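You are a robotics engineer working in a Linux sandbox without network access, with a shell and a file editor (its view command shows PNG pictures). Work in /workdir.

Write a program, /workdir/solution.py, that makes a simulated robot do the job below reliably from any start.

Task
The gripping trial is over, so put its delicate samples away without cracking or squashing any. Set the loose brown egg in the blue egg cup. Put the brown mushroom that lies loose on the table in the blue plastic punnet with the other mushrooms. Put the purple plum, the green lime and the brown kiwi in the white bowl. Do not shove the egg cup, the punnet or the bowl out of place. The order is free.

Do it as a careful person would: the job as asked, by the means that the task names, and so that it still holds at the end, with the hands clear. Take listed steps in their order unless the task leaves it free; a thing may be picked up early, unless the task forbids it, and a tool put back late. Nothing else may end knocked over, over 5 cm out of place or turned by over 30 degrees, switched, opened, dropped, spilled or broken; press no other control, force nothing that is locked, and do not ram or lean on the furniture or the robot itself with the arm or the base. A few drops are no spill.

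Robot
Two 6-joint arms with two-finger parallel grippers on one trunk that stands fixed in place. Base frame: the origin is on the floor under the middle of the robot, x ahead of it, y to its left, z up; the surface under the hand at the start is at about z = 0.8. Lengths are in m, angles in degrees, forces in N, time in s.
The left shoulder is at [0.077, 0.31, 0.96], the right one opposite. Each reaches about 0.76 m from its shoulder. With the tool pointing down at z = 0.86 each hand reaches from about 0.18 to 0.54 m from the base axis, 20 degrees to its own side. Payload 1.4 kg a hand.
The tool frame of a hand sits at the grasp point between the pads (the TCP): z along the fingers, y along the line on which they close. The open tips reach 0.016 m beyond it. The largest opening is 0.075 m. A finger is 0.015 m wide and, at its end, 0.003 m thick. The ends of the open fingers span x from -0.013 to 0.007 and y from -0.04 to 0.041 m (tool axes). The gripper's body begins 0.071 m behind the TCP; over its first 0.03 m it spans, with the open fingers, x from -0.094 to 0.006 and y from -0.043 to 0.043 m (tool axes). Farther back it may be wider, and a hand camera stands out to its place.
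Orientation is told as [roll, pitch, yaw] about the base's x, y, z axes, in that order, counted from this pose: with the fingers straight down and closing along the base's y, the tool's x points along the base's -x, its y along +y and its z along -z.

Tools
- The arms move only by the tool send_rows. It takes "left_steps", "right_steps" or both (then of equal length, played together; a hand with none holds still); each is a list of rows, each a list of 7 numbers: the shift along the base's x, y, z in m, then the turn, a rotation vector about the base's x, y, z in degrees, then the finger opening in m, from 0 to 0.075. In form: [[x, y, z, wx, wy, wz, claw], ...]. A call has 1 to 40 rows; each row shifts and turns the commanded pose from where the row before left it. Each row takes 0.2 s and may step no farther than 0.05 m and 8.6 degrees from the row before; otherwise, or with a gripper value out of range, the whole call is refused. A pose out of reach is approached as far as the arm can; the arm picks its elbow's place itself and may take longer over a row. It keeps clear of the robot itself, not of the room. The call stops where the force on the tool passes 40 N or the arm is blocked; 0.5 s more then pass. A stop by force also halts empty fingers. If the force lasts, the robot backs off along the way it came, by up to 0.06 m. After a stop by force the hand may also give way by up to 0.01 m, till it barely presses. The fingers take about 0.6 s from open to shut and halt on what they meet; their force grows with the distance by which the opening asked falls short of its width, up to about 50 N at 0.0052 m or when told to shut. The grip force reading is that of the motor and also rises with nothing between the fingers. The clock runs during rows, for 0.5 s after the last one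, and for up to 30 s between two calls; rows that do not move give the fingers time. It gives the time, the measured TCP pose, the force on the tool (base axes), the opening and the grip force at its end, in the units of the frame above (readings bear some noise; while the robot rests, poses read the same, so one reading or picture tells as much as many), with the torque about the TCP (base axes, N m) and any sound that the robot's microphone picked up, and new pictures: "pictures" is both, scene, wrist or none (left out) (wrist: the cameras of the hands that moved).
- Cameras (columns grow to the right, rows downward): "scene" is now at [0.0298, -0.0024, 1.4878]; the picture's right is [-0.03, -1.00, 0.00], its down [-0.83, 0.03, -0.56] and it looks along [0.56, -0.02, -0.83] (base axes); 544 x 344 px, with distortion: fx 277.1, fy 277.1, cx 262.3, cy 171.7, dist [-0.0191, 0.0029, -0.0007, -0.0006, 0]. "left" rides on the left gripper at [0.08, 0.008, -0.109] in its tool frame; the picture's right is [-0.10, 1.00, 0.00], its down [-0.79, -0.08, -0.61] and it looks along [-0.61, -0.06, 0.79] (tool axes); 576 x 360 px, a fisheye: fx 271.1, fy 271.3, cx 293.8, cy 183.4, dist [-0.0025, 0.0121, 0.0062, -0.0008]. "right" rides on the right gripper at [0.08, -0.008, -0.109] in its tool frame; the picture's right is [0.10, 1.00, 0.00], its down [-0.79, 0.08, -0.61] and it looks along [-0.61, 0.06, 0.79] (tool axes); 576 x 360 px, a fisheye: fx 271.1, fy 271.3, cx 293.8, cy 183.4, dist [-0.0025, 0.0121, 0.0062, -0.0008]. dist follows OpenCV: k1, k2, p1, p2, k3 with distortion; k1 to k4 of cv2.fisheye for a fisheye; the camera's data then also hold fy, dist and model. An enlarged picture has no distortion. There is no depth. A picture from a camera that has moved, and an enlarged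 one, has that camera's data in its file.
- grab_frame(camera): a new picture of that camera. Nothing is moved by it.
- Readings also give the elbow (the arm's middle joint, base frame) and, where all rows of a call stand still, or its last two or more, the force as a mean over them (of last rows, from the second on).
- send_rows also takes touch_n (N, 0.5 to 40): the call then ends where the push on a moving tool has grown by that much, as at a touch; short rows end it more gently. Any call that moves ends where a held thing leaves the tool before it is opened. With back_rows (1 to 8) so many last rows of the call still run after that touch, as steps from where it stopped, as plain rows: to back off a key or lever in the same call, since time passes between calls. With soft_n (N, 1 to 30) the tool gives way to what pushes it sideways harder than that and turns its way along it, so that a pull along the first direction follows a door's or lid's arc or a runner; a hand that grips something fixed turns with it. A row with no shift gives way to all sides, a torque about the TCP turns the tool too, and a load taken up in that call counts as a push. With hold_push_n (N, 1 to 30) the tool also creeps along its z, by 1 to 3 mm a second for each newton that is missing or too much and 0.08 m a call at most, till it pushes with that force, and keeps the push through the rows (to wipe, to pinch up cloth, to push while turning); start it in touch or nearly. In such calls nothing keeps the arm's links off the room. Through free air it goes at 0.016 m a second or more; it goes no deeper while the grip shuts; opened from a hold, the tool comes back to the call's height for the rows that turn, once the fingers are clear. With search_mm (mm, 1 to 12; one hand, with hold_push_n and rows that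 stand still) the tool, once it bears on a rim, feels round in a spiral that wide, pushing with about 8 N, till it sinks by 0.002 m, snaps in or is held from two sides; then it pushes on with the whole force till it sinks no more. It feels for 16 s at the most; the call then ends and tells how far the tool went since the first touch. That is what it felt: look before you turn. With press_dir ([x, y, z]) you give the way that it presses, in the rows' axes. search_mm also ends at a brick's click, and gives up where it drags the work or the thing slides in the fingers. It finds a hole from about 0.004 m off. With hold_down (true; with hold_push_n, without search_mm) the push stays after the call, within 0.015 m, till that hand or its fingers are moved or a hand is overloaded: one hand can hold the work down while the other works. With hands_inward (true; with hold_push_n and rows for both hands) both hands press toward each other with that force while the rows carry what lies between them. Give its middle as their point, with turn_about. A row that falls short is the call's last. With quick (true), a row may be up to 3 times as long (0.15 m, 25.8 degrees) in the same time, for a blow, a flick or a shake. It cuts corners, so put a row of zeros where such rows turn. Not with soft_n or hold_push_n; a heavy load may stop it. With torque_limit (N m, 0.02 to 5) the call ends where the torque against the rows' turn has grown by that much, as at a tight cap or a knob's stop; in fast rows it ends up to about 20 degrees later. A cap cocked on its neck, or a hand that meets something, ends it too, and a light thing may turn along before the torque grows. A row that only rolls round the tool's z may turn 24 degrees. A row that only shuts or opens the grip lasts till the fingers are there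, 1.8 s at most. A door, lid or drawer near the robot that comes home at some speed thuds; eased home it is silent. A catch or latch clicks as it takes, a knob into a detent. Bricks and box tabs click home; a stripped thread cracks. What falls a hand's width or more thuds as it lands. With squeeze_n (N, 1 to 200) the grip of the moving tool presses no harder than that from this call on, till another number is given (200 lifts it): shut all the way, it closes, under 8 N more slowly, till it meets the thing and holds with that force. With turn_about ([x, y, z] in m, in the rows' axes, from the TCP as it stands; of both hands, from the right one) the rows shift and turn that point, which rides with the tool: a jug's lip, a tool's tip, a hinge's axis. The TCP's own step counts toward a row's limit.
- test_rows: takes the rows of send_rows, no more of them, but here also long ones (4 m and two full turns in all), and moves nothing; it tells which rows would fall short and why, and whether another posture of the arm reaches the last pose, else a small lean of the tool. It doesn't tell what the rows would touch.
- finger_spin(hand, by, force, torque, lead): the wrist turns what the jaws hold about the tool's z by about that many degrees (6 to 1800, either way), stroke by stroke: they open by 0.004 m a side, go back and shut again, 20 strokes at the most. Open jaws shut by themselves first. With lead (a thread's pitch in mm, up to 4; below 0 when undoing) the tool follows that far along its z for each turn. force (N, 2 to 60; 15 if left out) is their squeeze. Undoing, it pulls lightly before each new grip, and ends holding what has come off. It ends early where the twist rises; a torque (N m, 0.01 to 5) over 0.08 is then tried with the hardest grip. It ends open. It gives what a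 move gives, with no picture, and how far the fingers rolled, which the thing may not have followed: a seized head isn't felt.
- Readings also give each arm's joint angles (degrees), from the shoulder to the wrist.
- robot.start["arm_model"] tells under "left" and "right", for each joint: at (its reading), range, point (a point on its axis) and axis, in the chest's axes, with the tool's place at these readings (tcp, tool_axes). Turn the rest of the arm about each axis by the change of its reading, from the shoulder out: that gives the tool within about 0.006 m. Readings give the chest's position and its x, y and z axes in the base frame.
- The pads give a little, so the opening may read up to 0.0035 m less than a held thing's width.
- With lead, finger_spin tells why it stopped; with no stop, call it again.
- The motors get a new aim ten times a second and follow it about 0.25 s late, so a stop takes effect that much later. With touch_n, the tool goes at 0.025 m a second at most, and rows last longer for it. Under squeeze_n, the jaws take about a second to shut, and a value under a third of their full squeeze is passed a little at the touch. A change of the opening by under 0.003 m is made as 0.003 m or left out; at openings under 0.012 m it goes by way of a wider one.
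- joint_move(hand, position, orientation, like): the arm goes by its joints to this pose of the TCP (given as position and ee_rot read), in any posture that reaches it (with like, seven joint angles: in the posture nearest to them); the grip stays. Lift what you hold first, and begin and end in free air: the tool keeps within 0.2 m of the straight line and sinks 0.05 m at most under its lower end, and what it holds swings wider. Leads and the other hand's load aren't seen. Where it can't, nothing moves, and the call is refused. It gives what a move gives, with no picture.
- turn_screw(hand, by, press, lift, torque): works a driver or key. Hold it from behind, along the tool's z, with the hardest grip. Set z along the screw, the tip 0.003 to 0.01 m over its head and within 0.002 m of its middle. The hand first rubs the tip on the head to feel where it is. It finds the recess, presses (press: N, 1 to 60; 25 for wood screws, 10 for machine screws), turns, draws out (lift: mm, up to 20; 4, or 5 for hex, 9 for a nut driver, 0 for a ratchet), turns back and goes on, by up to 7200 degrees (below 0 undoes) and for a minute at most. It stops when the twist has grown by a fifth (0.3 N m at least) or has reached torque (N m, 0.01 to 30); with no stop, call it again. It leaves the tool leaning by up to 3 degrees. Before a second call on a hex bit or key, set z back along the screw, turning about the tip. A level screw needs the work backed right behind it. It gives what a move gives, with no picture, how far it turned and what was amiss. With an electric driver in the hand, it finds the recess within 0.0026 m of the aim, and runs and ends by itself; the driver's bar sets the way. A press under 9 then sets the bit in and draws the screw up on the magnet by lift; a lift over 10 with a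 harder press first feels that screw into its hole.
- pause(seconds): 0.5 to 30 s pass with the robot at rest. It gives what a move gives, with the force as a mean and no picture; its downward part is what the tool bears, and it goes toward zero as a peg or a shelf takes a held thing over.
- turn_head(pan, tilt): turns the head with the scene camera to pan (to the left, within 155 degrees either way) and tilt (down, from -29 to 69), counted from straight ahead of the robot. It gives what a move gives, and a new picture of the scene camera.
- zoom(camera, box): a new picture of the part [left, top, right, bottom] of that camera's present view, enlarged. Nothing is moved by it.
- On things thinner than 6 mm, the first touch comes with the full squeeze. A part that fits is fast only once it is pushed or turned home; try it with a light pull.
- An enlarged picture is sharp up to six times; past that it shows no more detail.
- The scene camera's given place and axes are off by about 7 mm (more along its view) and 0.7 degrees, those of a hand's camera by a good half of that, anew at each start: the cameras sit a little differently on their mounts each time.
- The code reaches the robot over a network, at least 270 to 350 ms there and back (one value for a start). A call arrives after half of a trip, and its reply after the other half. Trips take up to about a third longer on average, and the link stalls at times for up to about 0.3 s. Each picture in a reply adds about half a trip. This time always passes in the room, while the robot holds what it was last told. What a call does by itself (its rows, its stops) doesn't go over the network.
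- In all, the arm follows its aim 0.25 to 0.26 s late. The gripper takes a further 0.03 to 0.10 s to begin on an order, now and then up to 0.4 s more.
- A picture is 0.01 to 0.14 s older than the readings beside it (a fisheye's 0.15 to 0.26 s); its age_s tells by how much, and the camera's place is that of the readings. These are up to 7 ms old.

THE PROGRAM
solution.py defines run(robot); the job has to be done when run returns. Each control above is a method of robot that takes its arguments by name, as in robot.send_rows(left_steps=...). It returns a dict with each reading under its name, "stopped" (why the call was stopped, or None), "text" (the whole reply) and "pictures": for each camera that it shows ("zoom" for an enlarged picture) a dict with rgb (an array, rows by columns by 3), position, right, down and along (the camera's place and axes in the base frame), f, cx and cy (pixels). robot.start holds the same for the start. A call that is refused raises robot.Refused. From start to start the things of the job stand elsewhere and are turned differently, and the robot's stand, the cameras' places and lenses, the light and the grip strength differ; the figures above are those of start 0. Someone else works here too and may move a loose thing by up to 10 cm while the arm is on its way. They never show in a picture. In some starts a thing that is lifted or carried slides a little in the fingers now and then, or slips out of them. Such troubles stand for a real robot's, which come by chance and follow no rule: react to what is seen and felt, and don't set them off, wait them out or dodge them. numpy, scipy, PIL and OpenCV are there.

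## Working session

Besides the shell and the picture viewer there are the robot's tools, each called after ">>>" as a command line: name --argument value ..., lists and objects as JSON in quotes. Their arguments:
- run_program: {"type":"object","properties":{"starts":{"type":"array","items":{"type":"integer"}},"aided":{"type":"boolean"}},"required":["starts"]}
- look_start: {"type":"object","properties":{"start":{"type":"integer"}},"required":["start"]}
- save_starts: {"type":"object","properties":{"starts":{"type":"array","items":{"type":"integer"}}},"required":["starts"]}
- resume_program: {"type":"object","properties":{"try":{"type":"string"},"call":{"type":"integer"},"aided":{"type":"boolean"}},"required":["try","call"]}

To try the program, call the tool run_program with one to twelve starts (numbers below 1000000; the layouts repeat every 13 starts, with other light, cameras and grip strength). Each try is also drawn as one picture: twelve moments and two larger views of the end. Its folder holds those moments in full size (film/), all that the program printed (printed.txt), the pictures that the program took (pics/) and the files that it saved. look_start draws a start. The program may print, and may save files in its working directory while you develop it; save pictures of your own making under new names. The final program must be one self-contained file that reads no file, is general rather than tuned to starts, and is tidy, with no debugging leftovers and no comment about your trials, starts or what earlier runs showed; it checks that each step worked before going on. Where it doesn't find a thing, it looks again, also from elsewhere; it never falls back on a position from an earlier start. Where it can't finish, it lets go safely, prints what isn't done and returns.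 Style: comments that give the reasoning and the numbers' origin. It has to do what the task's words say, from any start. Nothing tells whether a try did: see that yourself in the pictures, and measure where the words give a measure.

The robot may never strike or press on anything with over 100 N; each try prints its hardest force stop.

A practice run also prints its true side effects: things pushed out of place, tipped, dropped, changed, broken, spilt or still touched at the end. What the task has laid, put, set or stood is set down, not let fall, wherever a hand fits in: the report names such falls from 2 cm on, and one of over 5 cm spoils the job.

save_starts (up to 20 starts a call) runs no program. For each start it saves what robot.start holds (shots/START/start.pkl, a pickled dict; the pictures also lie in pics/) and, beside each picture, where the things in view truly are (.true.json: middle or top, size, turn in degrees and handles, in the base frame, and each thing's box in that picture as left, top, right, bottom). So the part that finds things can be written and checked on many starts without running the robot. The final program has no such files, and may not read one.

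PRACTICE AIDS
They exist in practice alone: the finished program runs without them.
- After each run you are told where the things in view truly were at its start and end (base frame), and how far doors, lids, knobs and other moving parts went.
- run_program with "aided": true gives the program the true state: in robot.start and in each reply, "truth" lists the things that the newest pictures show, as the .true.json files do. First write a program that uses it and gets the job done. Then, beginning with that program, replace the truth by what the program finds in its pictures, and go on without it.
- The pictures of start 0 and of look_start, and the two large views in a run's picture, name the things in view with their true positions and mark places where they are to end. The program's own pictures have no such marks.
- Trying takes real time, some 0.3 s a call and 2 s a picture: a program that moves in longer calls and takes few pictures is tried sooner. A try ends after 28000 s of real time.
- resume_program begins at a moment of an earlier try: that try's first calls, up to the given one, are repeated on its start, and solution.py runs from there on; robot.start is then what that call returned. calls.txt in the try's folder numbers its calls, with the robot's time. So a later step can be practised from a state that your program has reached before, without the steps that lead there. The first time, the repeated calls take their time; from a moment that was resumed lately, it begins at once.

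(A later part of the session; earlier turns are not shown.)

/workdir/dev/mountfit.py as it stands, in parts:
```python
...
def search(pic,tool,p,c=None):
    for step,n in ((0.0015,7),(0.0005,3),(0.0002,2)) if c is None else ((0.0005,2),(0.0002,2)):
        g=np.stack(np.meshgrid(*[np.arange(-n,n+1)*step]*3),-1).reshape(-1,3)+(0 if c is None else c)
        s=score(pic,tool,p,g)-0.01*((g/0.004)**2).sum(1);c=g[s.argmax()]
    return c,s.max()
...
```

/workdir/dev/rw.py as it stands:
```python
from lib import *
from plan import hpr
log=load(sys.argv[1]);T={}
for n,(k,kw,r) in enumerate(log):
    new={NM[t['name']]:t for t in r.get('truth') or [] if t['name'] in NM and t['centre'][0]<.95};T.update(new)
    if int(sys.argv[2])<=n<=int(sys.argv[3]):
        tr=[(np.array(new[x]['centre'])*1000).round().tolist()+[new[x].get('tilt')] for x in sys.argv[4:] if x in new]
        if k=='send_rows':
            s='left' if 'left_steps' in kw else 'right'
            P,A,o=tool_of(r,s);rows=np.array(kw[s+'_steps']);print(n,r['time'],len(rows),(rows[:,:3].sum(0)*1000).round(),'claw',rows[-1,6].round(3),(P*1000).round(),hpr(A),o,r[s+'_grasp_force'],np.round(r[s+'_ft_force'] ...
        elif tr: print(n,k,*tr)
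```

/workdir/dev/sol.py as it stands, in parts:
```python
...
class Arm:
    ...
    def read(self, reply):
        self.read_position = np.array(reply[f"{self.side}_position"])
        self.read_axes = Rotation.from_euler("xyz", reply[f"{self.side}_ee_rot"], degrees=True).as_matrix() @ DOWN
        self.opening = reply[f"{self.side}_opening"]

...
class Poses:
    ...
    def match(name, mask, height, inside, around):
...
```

View /workdir/dev/m1.png

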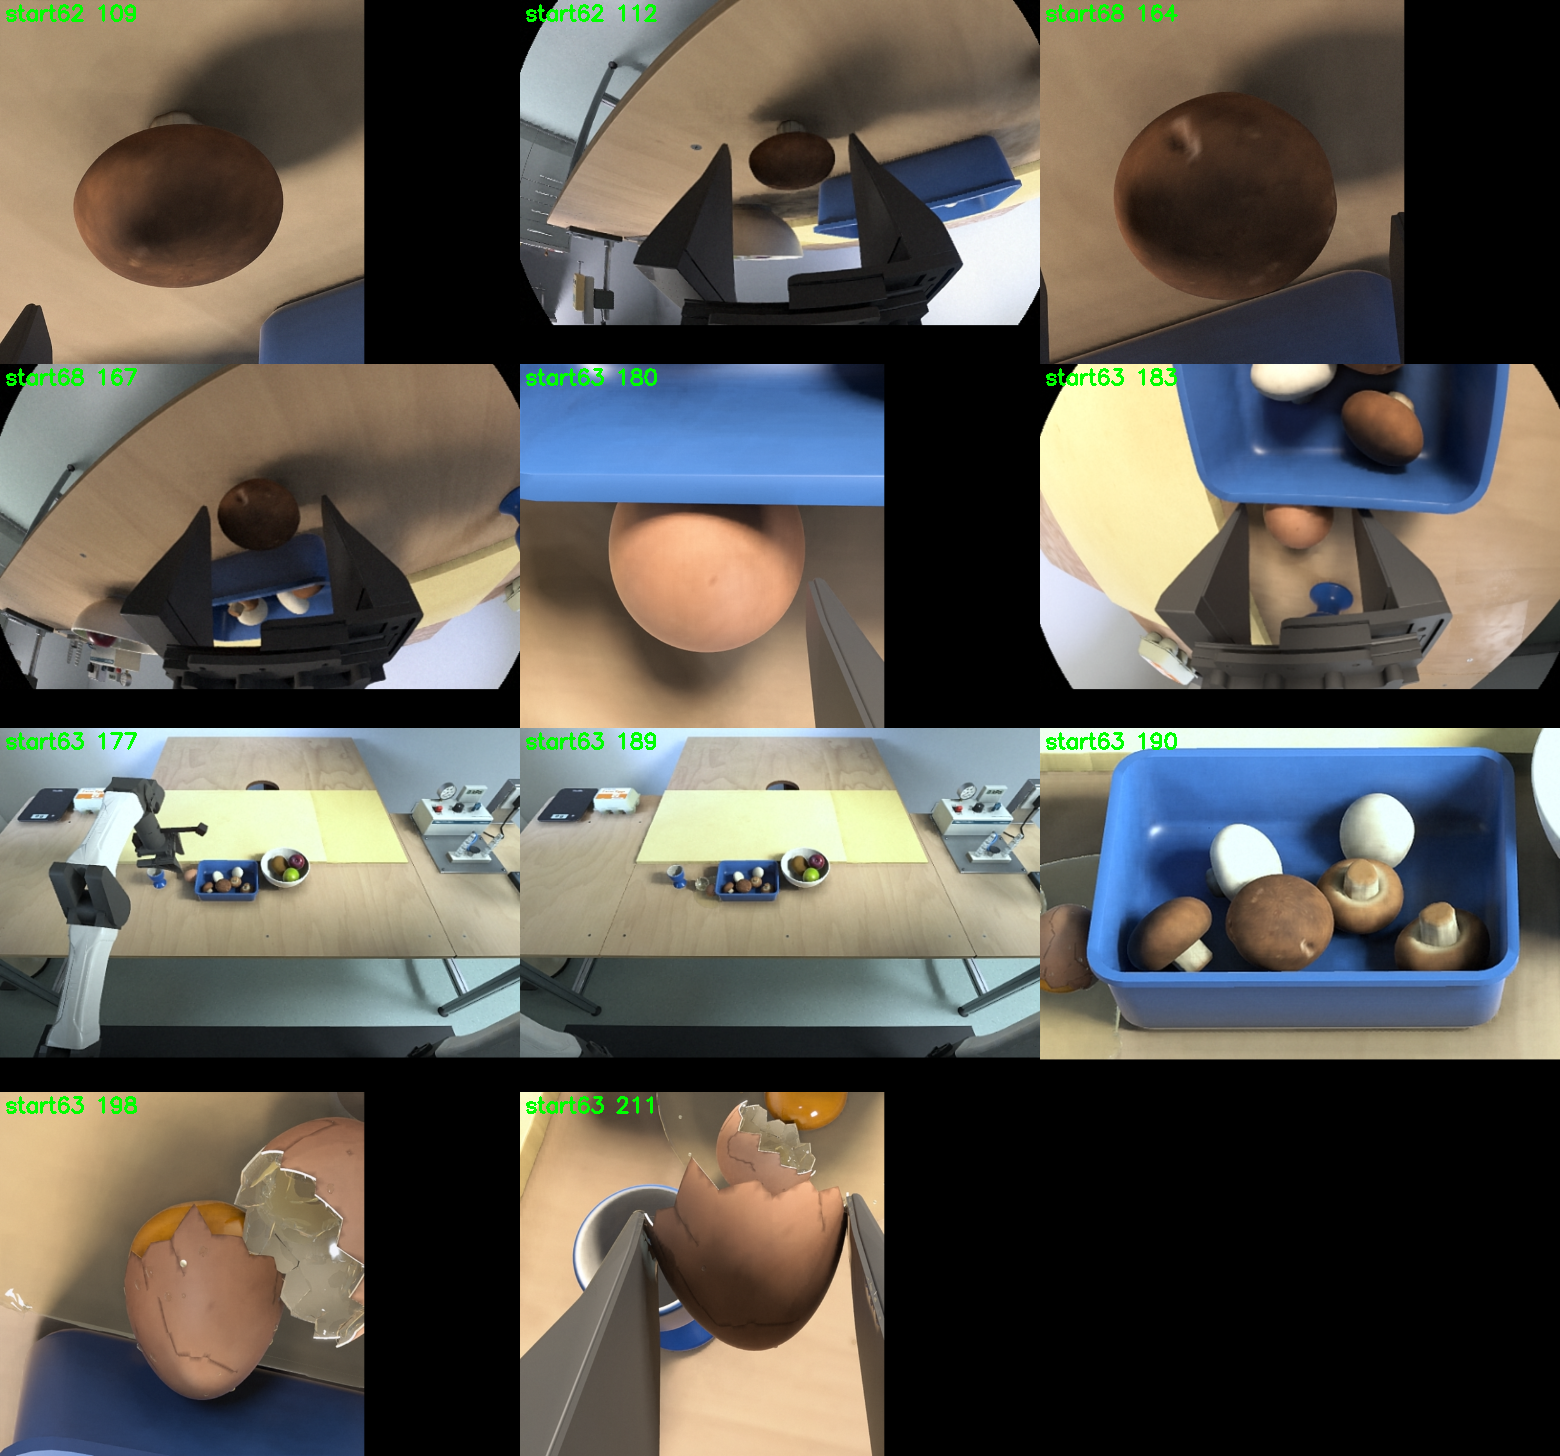

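```bash
cd /workdir/dev; cat > sl.py <<'E'
import re,glob,sys,numpy as np,pickle
np.set_printoptions(precision=1,suppress=True)
from collections import defaultdict
D=defaultdict(list)
for d in sorted(glob.glob('/workdir/runs/*')):
    if d.split('/')[-1][:3]<sys.argv[1]: continue
    try: txt=open(d+'/notes.txt').read()
    except: continue
    cur=None;seqs=[]
    for l in txt.split('\n'):
        if m:=re.match(r'#(\d+) TOOK (\w+) opening ([\d.]+) held \[(.*?)\]',l): cur=[m[2],int(m[1]),[np.array(m[4].split(),float)]];seqs.append(cur)
        elif (m:=re.search(r' look .* held\[(.*?)\]',l)) and cur: cur[2].append(np.array(m[1].split(),float))
    for name,n,h in seqs:
        h=np.array(h)
        if len(h)>1:
            D[name].append(np.r_[h[0,[0,2]],h[1,[0,2]],h[-1,[0,2]]])
            j=np.abs(np.diff(h[:,[0,2]],axis=0))
            if j[0].max()>5.5 or (len(j)>1 and j[1:].max()>3): print(d.split('/')[-1],name,n,*[x[[0,2]] for x in h])
for k,v in D.items(): v=np.array(v);print(k,len(v),'planned x,z',v[:,:2].mean(0),v[:,:2].std(0),'first look',v[:,2:4].mean(0),v[:,2:4].std(0),'max z',v[:,[3,5]].max(0))
E
python sl.py 012
```

```text
013_start13 kiwi 28 [-2.8  2.1] [-1.9 11.8]
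013_start23 mushroom 110 [-4.3  1.4] [-1.8  9.4] [-4.4 12.6]
013_start29 mushroom 111 [-2.4  3. ] [-0.2  5.6] [4.1 2. ]
014_start41 mushroom 107 [-4.8  3.3] [-4.5  6.1] [-0.9  6.7]
014_start45 mushroom 107 [-4.7  1.7] [-4.7  1.6] [ 4.1 -6.3] [-1.5 -2.3]
017_start63 egg 207 [-6.3  7.2] [-3.  16.2] [-16.9  28.6] [-20.6  35.6] [-20.1  35.7]
017_start71 mushroom 110 [-4.3  0. ] [-5.2  0.7] [ 6.4 -7.2] [-2.4 -3.5]
kiwi 42 planned x,z [-4.5  3. ] [1.7 2.3] first look [-3.8  3.3] [2.  2.9] max z [11.8 11.8]
lime 41 planned x,z [-3.8  2. ] [1.7 1.6] first look [-3.8  2.2] [2.3 2. ] max z [6.2 6.2]
plum 41 planned x,z [-4.9  1.3] [1.6 2.1] first look [-6.   2.6] [2.  2.8] max z [9.  9.8]
mushroom 41 planned x,z [-3.4  1.4] [1.3 1.4] first look [-3.4  3.1] [1.8 2.1] max z [ 9.4 12.6]
egg 43 planned x,z [-2.4  4.7] [5.5 1.7] first look [-2.8  5.2] [5.7 2.8] max z [16.2 35.7]
```

```bash
cd /workdir/dev; python rw.py 013_start13 25 33 kiwi | cut -c1-170; python rw.py 013_start23 108 120 mushroom | cut -c1-170; python rw.py 013_start27 122 124 mushroom | cut -c1-220; cd ..; python - <<'E'
import re,glob,numpy as np
from collections import defaultdict
D=defaultdict(list)
for d in sorted(glob.glob('/workdir/runs/01[2-7]*')):
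    try: txt=open(d+'/notes.txt').read()
    except: continue
    for m in re.finditer(r'ARRIVED (egg cup|bowl|punnet).*\n\s+release .*true \[(.*?)\] (\S+)',txt): D[m[1]].append((float(m[2].split()[2])-800,m[3]))
print(sorted((round(h-(60 if float(t)>90 else 68))) for h,t in D['egg cup']))
print(sorted(round(h-24) for h,t in D['punnet']))
E
```

```text
25 33.0 6 [  7.  -4. -34.] claw 0.074 [ 404. -178.  829.] [23  3  1] 0.0749 0.0 [-1.  1.  1.] None  [404.0, -179.0, 823.0, None]
26 grab_frame [404.0, -179.0, 823.0, None]
27 36.1 1 [0. 0. 0.] claw 0.0 [ 402. -178.  826.] [23  3  1] 0.0506 3.5 [2. 0. 1.] None  [404.0, -178.0, 823.0, None]
28 39.6 13 [ 5.  2. 98.] claw 0.0 [ 404. -179.  913.] [23  3  1] 0.0504 3.2 [ 1.  0. -4.] None  [406.0, -179.0, 909.0, None]
29 44.5 13 [184.  -5.  -6.] claw 0.0 [ 586. -184.  916.] [30 34  1] 0.0504 3.1 [-3.  1. -2.] None  [587.0, -180.0, 914.0, None]
30 grab_frame [587.0, -180.0, 914.0, None]
31 49.8 11 [  9.   7. -70.] claw 0.0 [ 598. -178.  851.] [30 35 -1] 0.0504 3.3 [ 4. -0.  2.] None  [599.0, -177.0, 849.0, None]
32 grab_frame [599.0, -177.0, 849.0, None]
33 51.5 1 [0. 0. 0.] claw 0.058 [ 599. -178.  852.] [30 35 -1] 0.0586 0.1 [0. 0. 1.] None  [601.0, -174.0, 836.0, None]
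108 grab_frame [531.0, 16.0, 819.0, 0]
109 190.3 1 [0. 0. 0.] claw 0.0 [524.  26. 826.] [-25  22  -2] 0.0466 3.6 [-4.  3. -0.] None  [532.0, 19.0, 819.0, 0]
110 194.7 15 [-0.  0. 94.] claw 0.0 [525.  26. 923.] [-25  22  -2] 0.0432 7.3 [-3.  3. -1.] None  [533.0, 18.0, 909.0, 5]
111 197.8 9 [101.  66.   8.] claw 0.0 [622.  88. 916.] [-17  41  -1] 0.0432 7.1 [ 7. -3.  0.] None  [633.0, 79.0, 907.0, 23]
112 grab_frame [633.0, 79.0, 907.0, 23]
113 zoom [633.0, 79.0, 907.0, 23]
114 200.9 2 [-0. -0. 10.] claw 0.0 [622.  88. 929.] [-17  41  -1] 0.0432 8.0 [-6.  2. -4.] None  [633.0, 80.0, 921.0, 23]
115 202.7 5 [ 28.  -7. -45.] claw 0.0 [650.  82. 888.] [-17  42  -3] 0.0432 7.7 [-4.  1.  1.] None  [661.0, 74.0, 880.0, 25]
116 grab_frame [661.0, 74.0, 880.0, 25]
117 206.1 6 [ -4.   3. -52.] claw 0.0 [649.  85. 848.] [-18  41  -3] 0.0432 7.6 [ 0. -0.  2.] None  [659.0, 77.0, 840.0, 24]
118 grab_frame [659.0, 77.0, 840.0, 24]
119 208.1 1 [0. 0. 0.] claw 0.051 [648.  85. 845.] [-18  41  -3] 0.0512 0.0 [-4.  1.  0.] None  [649.0, 80.0, 822.0, 53]
120 211.2 11 [ 2. -1. 73.] claw 0.051 [650.  85. 916.] [-18  42  -3] 0.0512 0.1 [-6.  1. -1.] None  [649.0, 80.0, 822.0, 53]
122 206.3 1 [0. 0. 0.] claw 0.0 [489. -22. 829.] [-11  25   0] 0.0466 3.6 [-2.  2.  1.] None  [502.0, -23.0, 818.0, 53]
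123 210.2 15 [  2.  -1. 100.] claw 0.0 [489. -22. 926.] [-11  25   0] 0.0466 3.0 [-7.  6. -2.] None  [503.0, -24.0, 915.0, 53]
124 213.3 15 [131. 161.   7.] claw 0.0 [554.  39. 927.] [-6 30  0] 0.033 0.0 [ 1. -1.  1.] stopped in row 7 (left hand): the held thing left the tool; the commanded pose is now the measured one  [555.0, 3.0, 818.0, 51]
[3, 4, 4, 4, 5, 6, 6, 7, 7, 7, 8, 8, 8, 8, 9, 9, 9, 10, 10, 10, 10, 10, 11, 11, 11, 11, 12, 12, 12, 13, 13, 13, 13, 13, 14, 15, 15, 15, 18, 64]
[4, 6, 6, 6, 6, 7, 7, 7, 8, 8, 8, 8, 8, 8, 8, 9, 9, 9, 9, 9, 9, 9, 10, 10, 10, 11, 11, 12, 12, 13, 14, 14, 14, 14, 15, 16, 16, 17, 18, 21]
```

```bash
cd /workdir; ls; wc -l src/*.py; cat src/a_base.py; cat src/d_plan.py
```

```text
dev
keep
pics
runs
shots
solution.py
src
src_v1
start0
  185 src/a_base.py
  486 src/b_see.py
  229 src/c_arm.py
  193 src/d_plan.py
  480 src/e_job.py
 1573 total
"""Put the egg in its cup, the loose mushroom in the punnet and the three fruits in the bowl.

The scene camera finds everything by colour, and known shapes are fitted to the outlines.  Grasps and
set-down poses are chosen on a height map of the table.  The hand camera measures each thing and each
vessel again from close by, because the scene camera is only good to about a centimetre and things may
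be moved.  The arms cannot feel forces as small as those that shove a bowl, so all is done by sight.
"""
from dataclasses import dataclass, field, replace

import cv2
import numpy as np
from scipy import ndimage
from scipy.optimize import linear_sum_assignment
from scipy.spatial.transform import Rotation

TABLE = 0.8                       # height of the table top, from the task
UP = np.array([0.0, 0.0, 1.0])
DOWN = np.diag([-1.0, 1.0, -1.0])  # the tool's axes (columns) at roll = pitch = yaw = 0
OPEN = 0.075                      # the largest opening

EGG, MUSHROOM, PLUM, LIME, KIWI = "egg", "mushroom", "plum", "lime", "kiwi"
CUP, PUNNET, BOWL = "egg cup", "punnet", "bowl"
FILLING = "mushroom in the punnet"
VESSELS = (PUNNET, BOWL, CUP)
HOME = {KIWI: BOWL, LIME: BOWL, PLUM: BOWL, MUSHROOM: PUNNET, EGG: CUP}


def unit(v):
    v = np.asarray(v, float)
    return v / np.linalg.norm(v, axis=-1, keepdims=True)


def turn(vector):
    """Rotation matrix of a rotation vector in radians."""
    return cv2.Rodrigues(np.asarray(vector, float))[0]


def turn_between(a, b):
    """Rotation vector in degrees that takes the axes a to the axes b."""
    return Rotation.from_matrix(b @ np.swapaxes(a, -1, -2)).as_rotvec(degrees=True)


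def length(v):
    return np.linalg.norm(v, axis=-1)


def orientations(headings, pitches, rolls=(0,)):
    """Tool axes for all combinations (degrees).  The camera trails the heading; a pitch over 0 swings
    the fingers forward and the camera down; a roll tilts the line on which the fingers close."""
    grid = np.stack(np.meshgrid(headings, rolls, np.negative(pitches)), -1).reshape(-1, 3)
    return Rotation.from_euler("ZXY", grid, degrees=True).as_matrix() @ DOWN


# ---------------------------------------------------------------------------------------------------
# Shapes: clouds of surface points.  All sizes (m) are measured on the things themselves.
# ---------------------------------------------------------------------------------------------------

def ovoid(radii, step, power=2.0, taper=0.0):
    """A rounded body about its middle; power > 2 makes it barrel-like, taper thins its +x end."""
    count = int(4 * np.pi * np.mean(radii) ** 2 / step ** 2)
    x = np.linspace(-1, 1, count)
    around = np.arange(count) * np.pi * (3 - np.sqrt(5))
    ring = np.sqrt(1 - x ** 2)
    p = np.stack([x, ring * np.cos(around), ring * np.sin(around)], 1)
    p /= ((np.abs(x) ** power + ring ** power) ** (1 / power))[:, None]
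    p[:, 1:] *= 1 - taper * p[:, :1]
    return p * radii


def resample(line, step):
    """Points about `step` apart along a polyline, its corners included."""
    line = np.asarray(line, float)
    parts = [np.linspace(a, b, max(1, int(np.ceil(np.linalg.norm(b - a) / step))), endpoint=False)
             for a, b in zip(line, line[1:])]
    return np.vstack(parts + [line[-1:]])


def lathe(profile, step, core=(0.0, 0.0)):
    """A profile of (radius, height) swept round a point, or round a rectangle of half sides `core`."""
    rings = []
    for radius, height in resample(profile, step):
        around = np.linspace(0, 2 * np.pi, 4 * int(2 + 1.6 * radius / step) + 1) + 1e-6
        way = np.stack([np.cos(around), np.sin(around)], 1)
        ring = resample(radius * way + np.sign(way) * core, step)
        rings.append(np.column_stack([ring, np.full(len(ring), height)]))
    return np.vstack(rings)


def mushroom_shape(step):
    stem = lathe([(0.0, -0.0238), (0.009, -0.0238), (0.009, -0.012)], step)
    return np.vstack([ovoid(RADII[MUSHROOM], step), stem])


# Half sizes along a thing's own x (its long axis), y and z.  A mushroom's origin is its cap's middle.
RADII = {EGG: (0.0286, 0.0211, 0.0211), MUSHROOM: (0.0230, 0.0230, 0.0138), PLUM: (0.0277, 0.0254, 0.0250),
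         LIME: (0.0283, 0.0238, 0.0230), KIWI: (0.0325, 0.0260, 0.0225), FILLING: (0.019, 0.019, 0.017)}
PUNNET_CORE = (0.050, 0.075)
# Vessels as (radius, height) from the middle of the foot, up the outside to the rim and down the inside.
PROFILE = {
    CUP: [(0.0205, 0.0), (0.021, 0.003), (0.0105, 0.016), (0.0105, 0.025), (0.018, 0.029), (0.0228, 0.036),
          (0.025, 0.061), (0.0238, 0.062), (0.0225, 0.061), (0.0183, 0.048), (0.013, 0.038), (0.0, 0.031)],
    BOWL: [(0.033, 0.0), (0.033, 0.006), (0.047, 0.014), (0.060, 0.029), (0.070, 0.049), (0.0748, 0.066),
           (0.073, 0.068), (0.071, 0.066), (0.066, 0.049), (0.056, 0.031), (0.044, 0.018), (0.030, 0.011),
           (0.0, 0.011)],
    PUNNET: [(0.005, 0.0), (0.011, 0.046), (0.015, 0.046), (0.015, 0.050), (0.009, 0.050), (0.003, 0.003)],
}
RIM = {name: max(height for _, height in profile) for name, profile in PROFILE.items()}
EGG_SEATS = (0.060, 0.068)   # height of the egg's middle in the cup, with its thin end down and up
SHAPES = {
    EGG: lambda step: ovoid(RADII[EGG], step, taper=0.17),
    MUSHROOM: mushroom_shape,
    PLUM: lambda step: ovoid(RADII[PLUM], step, power=2.4),
    LIME: lambda step: ovoid(RADII[LIME], step, power=2.6),
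    KIWI: lambda step: ovoid(RADII[KIWI], step, power=2.9),
    FILLING: lambda step: ovoid(RADII[FILLING], step),
    CUP: lambda step: lathe(PROFILE[CUP], step),
    BOWL: lambda step: lathe(PROFILE[BOWL], step),
    PUNNET: lambda step: lathe(PROFILE[PUNNET], step, PUNNET_CORE),
}
DENSE = {name: shape(0.0015) for name, shape in SHAPES.items()}   # for the height map
SPARSE = {name: shape(0.007) for name, shape in SHAPES.items()}   # for clearances
# What is sure to show in a thing's own colour.  The mushroom's stem is white.  The walls under the rims
# mirror the wood, so that their colour may end anywhere between rim and foot.
COLOURED = {**{name: shape(0.0025) for name, shape in SHAPES.items()}, MUSHROOM: ovoid(RADII[MUSHROOM], 0.002),
            BOWL: lathe(PROFILE[BOWL][5:8], 0.004), PUNNET: lathe(PROFILE[PUNNET][2:4], 0.007, PUNNET_CORE)}
WALLED = {name: np.vstack([COLOURED[name], SPARSE[name]]) for name in (BOWL, PUNNET)}
SILHOUETTE = {**COLOURED, **WALLED}
# Where a vessel's contents show: its mouth, and a dome over it.
MOUTH = {BOWL: lathe([(0.072, RIM[BOWL]), (0.050, RIM[BOWL] + 0.016)], 0.01),
         CUP: lathe([(0.025, RIM[CUP]), (0.020, RIM[CUP] + 0.030)], 0.01),
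         PUNNET: lathe([(0.006, RIM[PUNNET])], 0.01, PUNNET_CORE)}
ROUGHNESS = {MUSHROOM: 0.001, PLUM: 0.0005, LIME: 0.0005, KIWI: 0.0005}   # against the shapes; others 0.2 mm


@dataclass
class Thing:
    name: str
    position: np.ndarray
    axes: np.ndarray = field(default_factory=lambda: np.eye(3))
    outlines: tuple = ()   # its sightings at this place, newest first

    def points(self, clouds):
        return self.position + clouds[self.name] @ self.axes.T

    def out_of(self, position, axes):
        """The thing in the base frame, if it is now given in a frame with this pose."""
        return Thing(self.name, position + axes @ self.position, axes @ self.axes)

    def into(self, position, axes):
        """The thing in a frame with this pose."""
        return Thing(self.name, (self.position - position) @ axes, axes.T @ self.axes)


# A finger is a wedge.  Rows: z in the tool frame, x of its back edge, its thickness outwards.
FINGER = np.array([(0.0133, -0.0060, 0.0026), (0.0, -0.0173, 0.0045), (-0.020, -0.0300, 0.0094),
                   (-0.035, -0.0395, 0.0163), (-0.050, -0.075, 0.028), (-0.064, -0.098, 0.035)])
FINGER_FRONT = 0.007   # x of the straight edge, on the camera's side
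FINGER_TIP = 0.016     # z of its rounded end
CAMERA = np.array([0.087, 0.0, -0.118])   # the middle of the hand camera's housing
LENS, LOOK = np.array([0.08, 0.0, -0.109]), unit([-0.61, 0.0, 0.79])   # its place and axis, from the task


def finger_edges(opening, side, step, rows=FINGER):
    """A finger's four long edges: front inner, front outer, back inner, back outer."""
    z, back, thick = resample(rows, step).T
    front, inner = np.full_like(z, FINGER_FRONT), np.full_like(z, opening / 2)
    return [np.stack([x, side * y, z], 1) for x in (front, back) for y in (inner, inner + thick)]


def hand_shape(opening):
    """Surface points of the hand in the tool frame: fingers, camera on its stalk, body and wrist."""
    parts = []
    for side in (1, -1):
        edges = finger_edges(opening, side, 0.010, np.vstack([(FINGER_TIP, *FINGER[0, 1:]), FINGER[1:]]))
        parts += edges + [(edges[1] + edges[3]) / 2]
    for middle, radii, step in ((CAMERA, (0.019, 0.026, 0.019), 0.014),
                                ((-0.044, 0, -0.080), (0.058, 0.050, 0.016), 0.028),
                                ((-0.044, 0, -0.180), (0.060, 0.060, 0.060), 0.040)):
        parts.append(middle + ovoid(radii, step))
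    parts.append(resample([(-0.01, 0, -0.118), (0.07, 0, -0.118)], 0.012))
    return np.vstack(parts)


class Setback(Exception):
    """A step did not work out; the job goes on from a fresh look at the table."""


# ---------------------------------------------------------------------------------------------------
# Choosing poses.  Costs have no unit: 1 is a slight drawback, 10 a serious one.
# ---------------------------------------------------------------------------------------------------

PAD_X = -0.002       # tool x of the middle of the pads
APPROACH_PLAY = 0.022   # by how much the fingers are wider than a thing on the way down to it
RELEASE_PLAY = 0.006    # and after letting go
DROP = 0.003            # each so much by which it is let go higher costs 1
BLOCKED = 1000          # the cost of a pose that is only good for having a closer look
SET_GAP = 0.003         # a thing is let go this far over its seat: about the error of the hand camera


class Terrain:
    """Distance to the nearest thing, on a grid round a place.  Things count as solid down to the table,
    so from a pose that is clear the hand can always go straight up."""
    CELL, HALF, LEVELS, FAR = 0.002, 115, 66, 15

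    def __init__(self, things, middle):
        self.corner = np.array([*(middle[:2] - self.HALF * self.CELL), TABLE])
        tops = np.full((2 * self.HALF + 1,) * 2, -1, np.float32)
        for thing in things:
            cells = (thing.points(DENSE) - self.corner) / self.CELL
            cells = cells[((cells[:, :2] > 0) & (cells[:, :2] < 2 * self.HALF)).all(1)]
            np.maximum.at(tops, tuple(cells[:, :2].round().astype(int).T), cells[:, 2])
        flat = np.minimum([gap_to(tops > level - 0.5) for level in range(self.LEVELS)], self.FAR) ** 2
        field = flat.copy()
        for down in range(1, self.FAR):
            field[down:] = np.minimum(field[down:], flat[:-down] + down ** 2)
        self.field = np.moveaxis(np.sqrt(field), 0, 2) * self.CELL

    def distance(self, points):
        cells = np.clip(((points - self.corner) / self.CELL + 0.5).astype(int), 0, np.array(self.field.shape) - 1)
        return self.field[cells[..., 0], cells[..., 1], cells[..., 2]]

    def room(self, positions, axes, shape, doubt=TILT_DOUBT):
        """For each pose of a shape: the room left to the nearest thing and to the table."""
        points = positions[:, None] + shape @ np.swapaxes(axes, 1, 2)
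        margin = doubt * length(shape)
        return (self.distance(points) - margin).min(1), (points[..., 2] - TABLE - margin).min(1)


@dataclass
class Poses:
    """Candidate poses of the tool with their costs."""
    positions: np.ndarray
    axes: np.ndarray
    costs: np.ndarray

    def where(self, kept):
        return Poses(self.positions[kept], self.axes[kept], self.costs[kept])

    def best(self, purpose, limit=BLOCKED):
        if self.least() >= limit:
            raise Setback(f"no clear pose {purpose}")
        i = self.costs.argmin()
        return self.positions[i], self.axes[i]

    def least(self):
        return self.costs.min(initial=np.inf)


def reach_cost(arm, positions, axes):
    """Poses near a joint's limit are poor, since the hand's error has yet to be made up for."""
    slack = np.minimum(arm.slack(positions, axes), arm.slack(positions + 0.04 * UP, axes) + 8)
    return np.where(slack > 2, 6 * np.exp(-slack / 6), np.inf)


def width_of(thing, axes):
    return np.ptp(axes[..., 1] @ thing.points(SPARSE).T, axis=-1)


def approach_opening(thing, axes):
    radii = RADII[thing.name]
    lengthwise = (axes[..., 1] @ thing.axes[:, 0]) ** 2 > 0.5
    return np.minimum(OPEN, 2 * np.where(lengthwise, radii[0], radii[1]) + APPROACH_PLAY)


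def grasps(arm, thing, terrain):
    """Ways to take a thing: across its narrow side or, where a neighbour leaves no room for that, by its ends."""
    axes = orientations(np.arange(-180, 180, 5), np.arange(-45, 56, 5), np.arange(-21, 22, 7))
    # Taken askew, an oval thing may swing round or squirt out; within 1.5 mm of a true width it stays.
    long, short, _ = 2 * np.array(RADII[thing.name])
    share = (axes[:, :, 1] @ thing.axes[:, 0]) ** 2
    excess = (long - short) * np.minimum(share, 2 - 2 * share)
    if thing.name == MUSHROOM:   # it is taken by the cap's edge
        excess = 0.02 * (axes[:, :, 1] @ thing.axes[:, 2]) ** 2
    costs = (excess / 0.0008 + (long - short) * (share > 0.5) / 0.0006
             + (axes[:, 2, 1] / 0.18) ** 2 + ((axes[:, 2, 0] + 0.2) / 0.55) ** 2)
    axes, costs = axes[excess < 0.004], costs[excess < 0.004]
    # The pads end 16 mm beyond the TCP; the thing's middle has to lie well within them.  The egg may sit
    # towards their edge, since it can only sink into the cup as far as it sticks out below the fingers.
    offsets = np.array([(x, 0, z) for x in ((-0.005, 0, 0.005) if thing.name == EGG else (0,))
                        for z in (0.001, 0.004, 0.007)])
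    positions = thing.position - (offsets + [PAD_X, 0, 0]) @ np.swapaxes(axes, 1, 2)
    poses = Poses(positions.reshape(-1, 3), np.repeat(axes, len(offsets), 0),
                  (costs[:, None] + (length(offsets) / 0.008) ** 2).ravel())
    poses.costs += reach_cost(arm, poses.positions, poses.axes)
    poses = poses.where(np.isfinite(poses.costs))
    openings = approach_opening(thing, poses.axes)
    for opening in np.unique(openings):
        these = openings == opening
        beside, below = terrain.room(poses.positions[these], poses.axes[these], hand_shape(opening))
        poses.costs[these] += np.where((beside > 0.001) & (below > 0.0005), 10 * np.exp(-beside / 0.004), BLOCKED)
        poses.costs[these] += 5 * np.exp(-np.maximum(below, -0.01) / 0.003)
    return poses.where(poses.costs < poses.least() + 60)


def placings(arm, held, spots, axes, costs, terrain):
    """Ways to set a held thing (tool frame) down: each spot with each orientation, as low as all stays clear.

    `costs` is a table of spots by orientations.
    """
    positions = spots[:, None] - axes @ held.position
    poses = Poses(positions.reshape(-1, 3), np.tile(axes, (len(spots), 1, 1)), costs.ravel())
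    poses.costs = poses.costs + reach_cost(arm, poses.positions + 0.02 * UP, poses.axes)
    poses = poses.where(np.isfinite(poses.costs))
    hand = hand_shape(width_of(held, np.eye(3)) + RELEASE_PLAY)
    # The load may brush what is beside it, so it counts as 2 mm (8 %) smaller, and by as much lower.
    load = held.position + 0.92 * (held.points(SPARSE) - held.position)
    lift = np.full(len(poses.costs), 0.064)
    for step in 0.032 / 2 ** np.arange(6):   # halving down to 1 mm
        positions = poses.positions + (lift - step)[:, None] * UP
        clear = np.minimum(*terrain.room(positions - (SET_GAP + 0.002) * UP, poses.axes, load, 0.0)) > 0
        clear[clear] = np.minimum(*terrain.room(positions[clear], poses.axes[clear], hand, 0.035)) >= 0.002
        lift -= step * clear
    poses.positions = poses.positions + lift[:, None] * UP
    beside, below = terrain.room(poses.positions, poses.axes, hand)
    poses.costs += lift / DROP + 2 * np.exp(-beside / 0.005) + 10 * np.exp(-below / 0.008)
    return poses.where(lift < 0.06)


def grid(half_x, half_y, step):
    x, y = np.meshgrid(np.arange(-half_x, half_x + 1e-6, step), np.arange(-half_y, half_y + 1e-6, step))
    return np.column_stack([x.ravel(), y.ravel(), np.zeros(x.size)])


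def bearing(arm, point):
    """Heading in degrees from the shoulder to a point."""
    way = point - arm.kinematics.base
    return np.degrees(np.arctan2(way[1], way[0]))


def egg_tilt_cost(cosine):
    """An egg that leans by up to 15 degrees still goes into the cup; beyond 30 it would stay on the rim."""
    tilt = np.degrees(np.arccos(np.minimum(np.abs(cosine), 1)))
    return np.where(tilt < 28, (tilt / 8) ** 2, np.inf)


def cup_orientations(arm, cup):
    return orientations(bearing(arm, cup.position) + np.arange(-130, 131, 10), np.arange(-70, 71, 4), (-10, 0, 10))


def placings_in(arm, held, vessel, contents, terrain):
    """Ways to set a held thing down in its vessel."""
    heading = bearing(arm, vessel.position)
    if vessel.name == CUP:
        axes = cup_orientations(arm, vessel)
        spots = EGG_SEATS[0] * UP[None]
        costs = egg_tilt_cost(axes[:, 2] @ held.axes[:, 0])[None]
    else:
        axes = orientations(heading + np.arange(-75, 76, 15), np.arange(4, 61, 8))
        if vessel.name == BOWL:
            spots = grid(0.042, 0.042, 0.006)
            spots = spots[length(spots) < 0.046]
            # Three fruits fit side by side on a ring of 28 mm; one in the middle would block the others.
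            costs = (2 - len(contents)) * np.minimum(((length(spots) - 0.028) / 0.011)[:, None] ** 2, 1.5)
            spots = spots + (PROFILE[BOWL][-1][1] + 0.021) * UP
        else:
            spots = grid(*(np.array(PUNNET_CORE) - 0.020), 0.005) + 0.023 * UP
            # The mushroom is kept about upright, so that it does not tumble against the others.
            costs = np.zeros((len(spots), 1)) + 20 * (1 - np.abs(axes[:, 2] @ held.axes[:, 2]))
        costs = costs + 0.5 * (1 + axes[:, :, 0] @ [np.cos(np.radians(heading)), np.sin(np.radians(heading)), 0])
    poses = placings(arm, held, vessel.position + spots @ vessel.axes.T, axes, costs, terrain)
    if vessel.name == CUP:
        # The margins keep the fingers 5 mm over the rim.  Most of that is better spent on a softer landing
        # for the egg, since a touch from above cannot shove the cup.
        seats = TABLE + np.where(poses.axes[:, 2] @ held.axes[:, 0] < 0, *EGG_SEATS) - poses.axes[:, 2] @ held.position
        poses.positions[:, 2] = np.maximum(poses.positions[:, 2] - 0.003, seats + SET_GAP)
    return poses


def upending_costs(arm, poses, egg, cup, terrain):
    """For each grasp of the egg, the cost of standing it upright in the cup afterwards."""
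    axes = cup_orientations(arm, cup)
    seat = cup.position + EGG_SEATS[0] * UP
    # A ball stands in for the egg here, since it is not yet known how the egg will lie in the hand.
    ends = placings(arm, Thing(FILLING, np.zeros(3)), seat[None], axes, np.zeros(len(axes)), terrain)
    along = egg.axes[:, 0] @ poses.axes
    middles = np.einsum("ni,nij->nj", egg.position - poses.positions, poses.axes)
    ups = ends.axes[:, 2].T.astype(np.float32)
    return (egg_tilt_cost(along @ ups) + middles @ ups / DROP + ends.costs).min(1, initial=np.inf)
```

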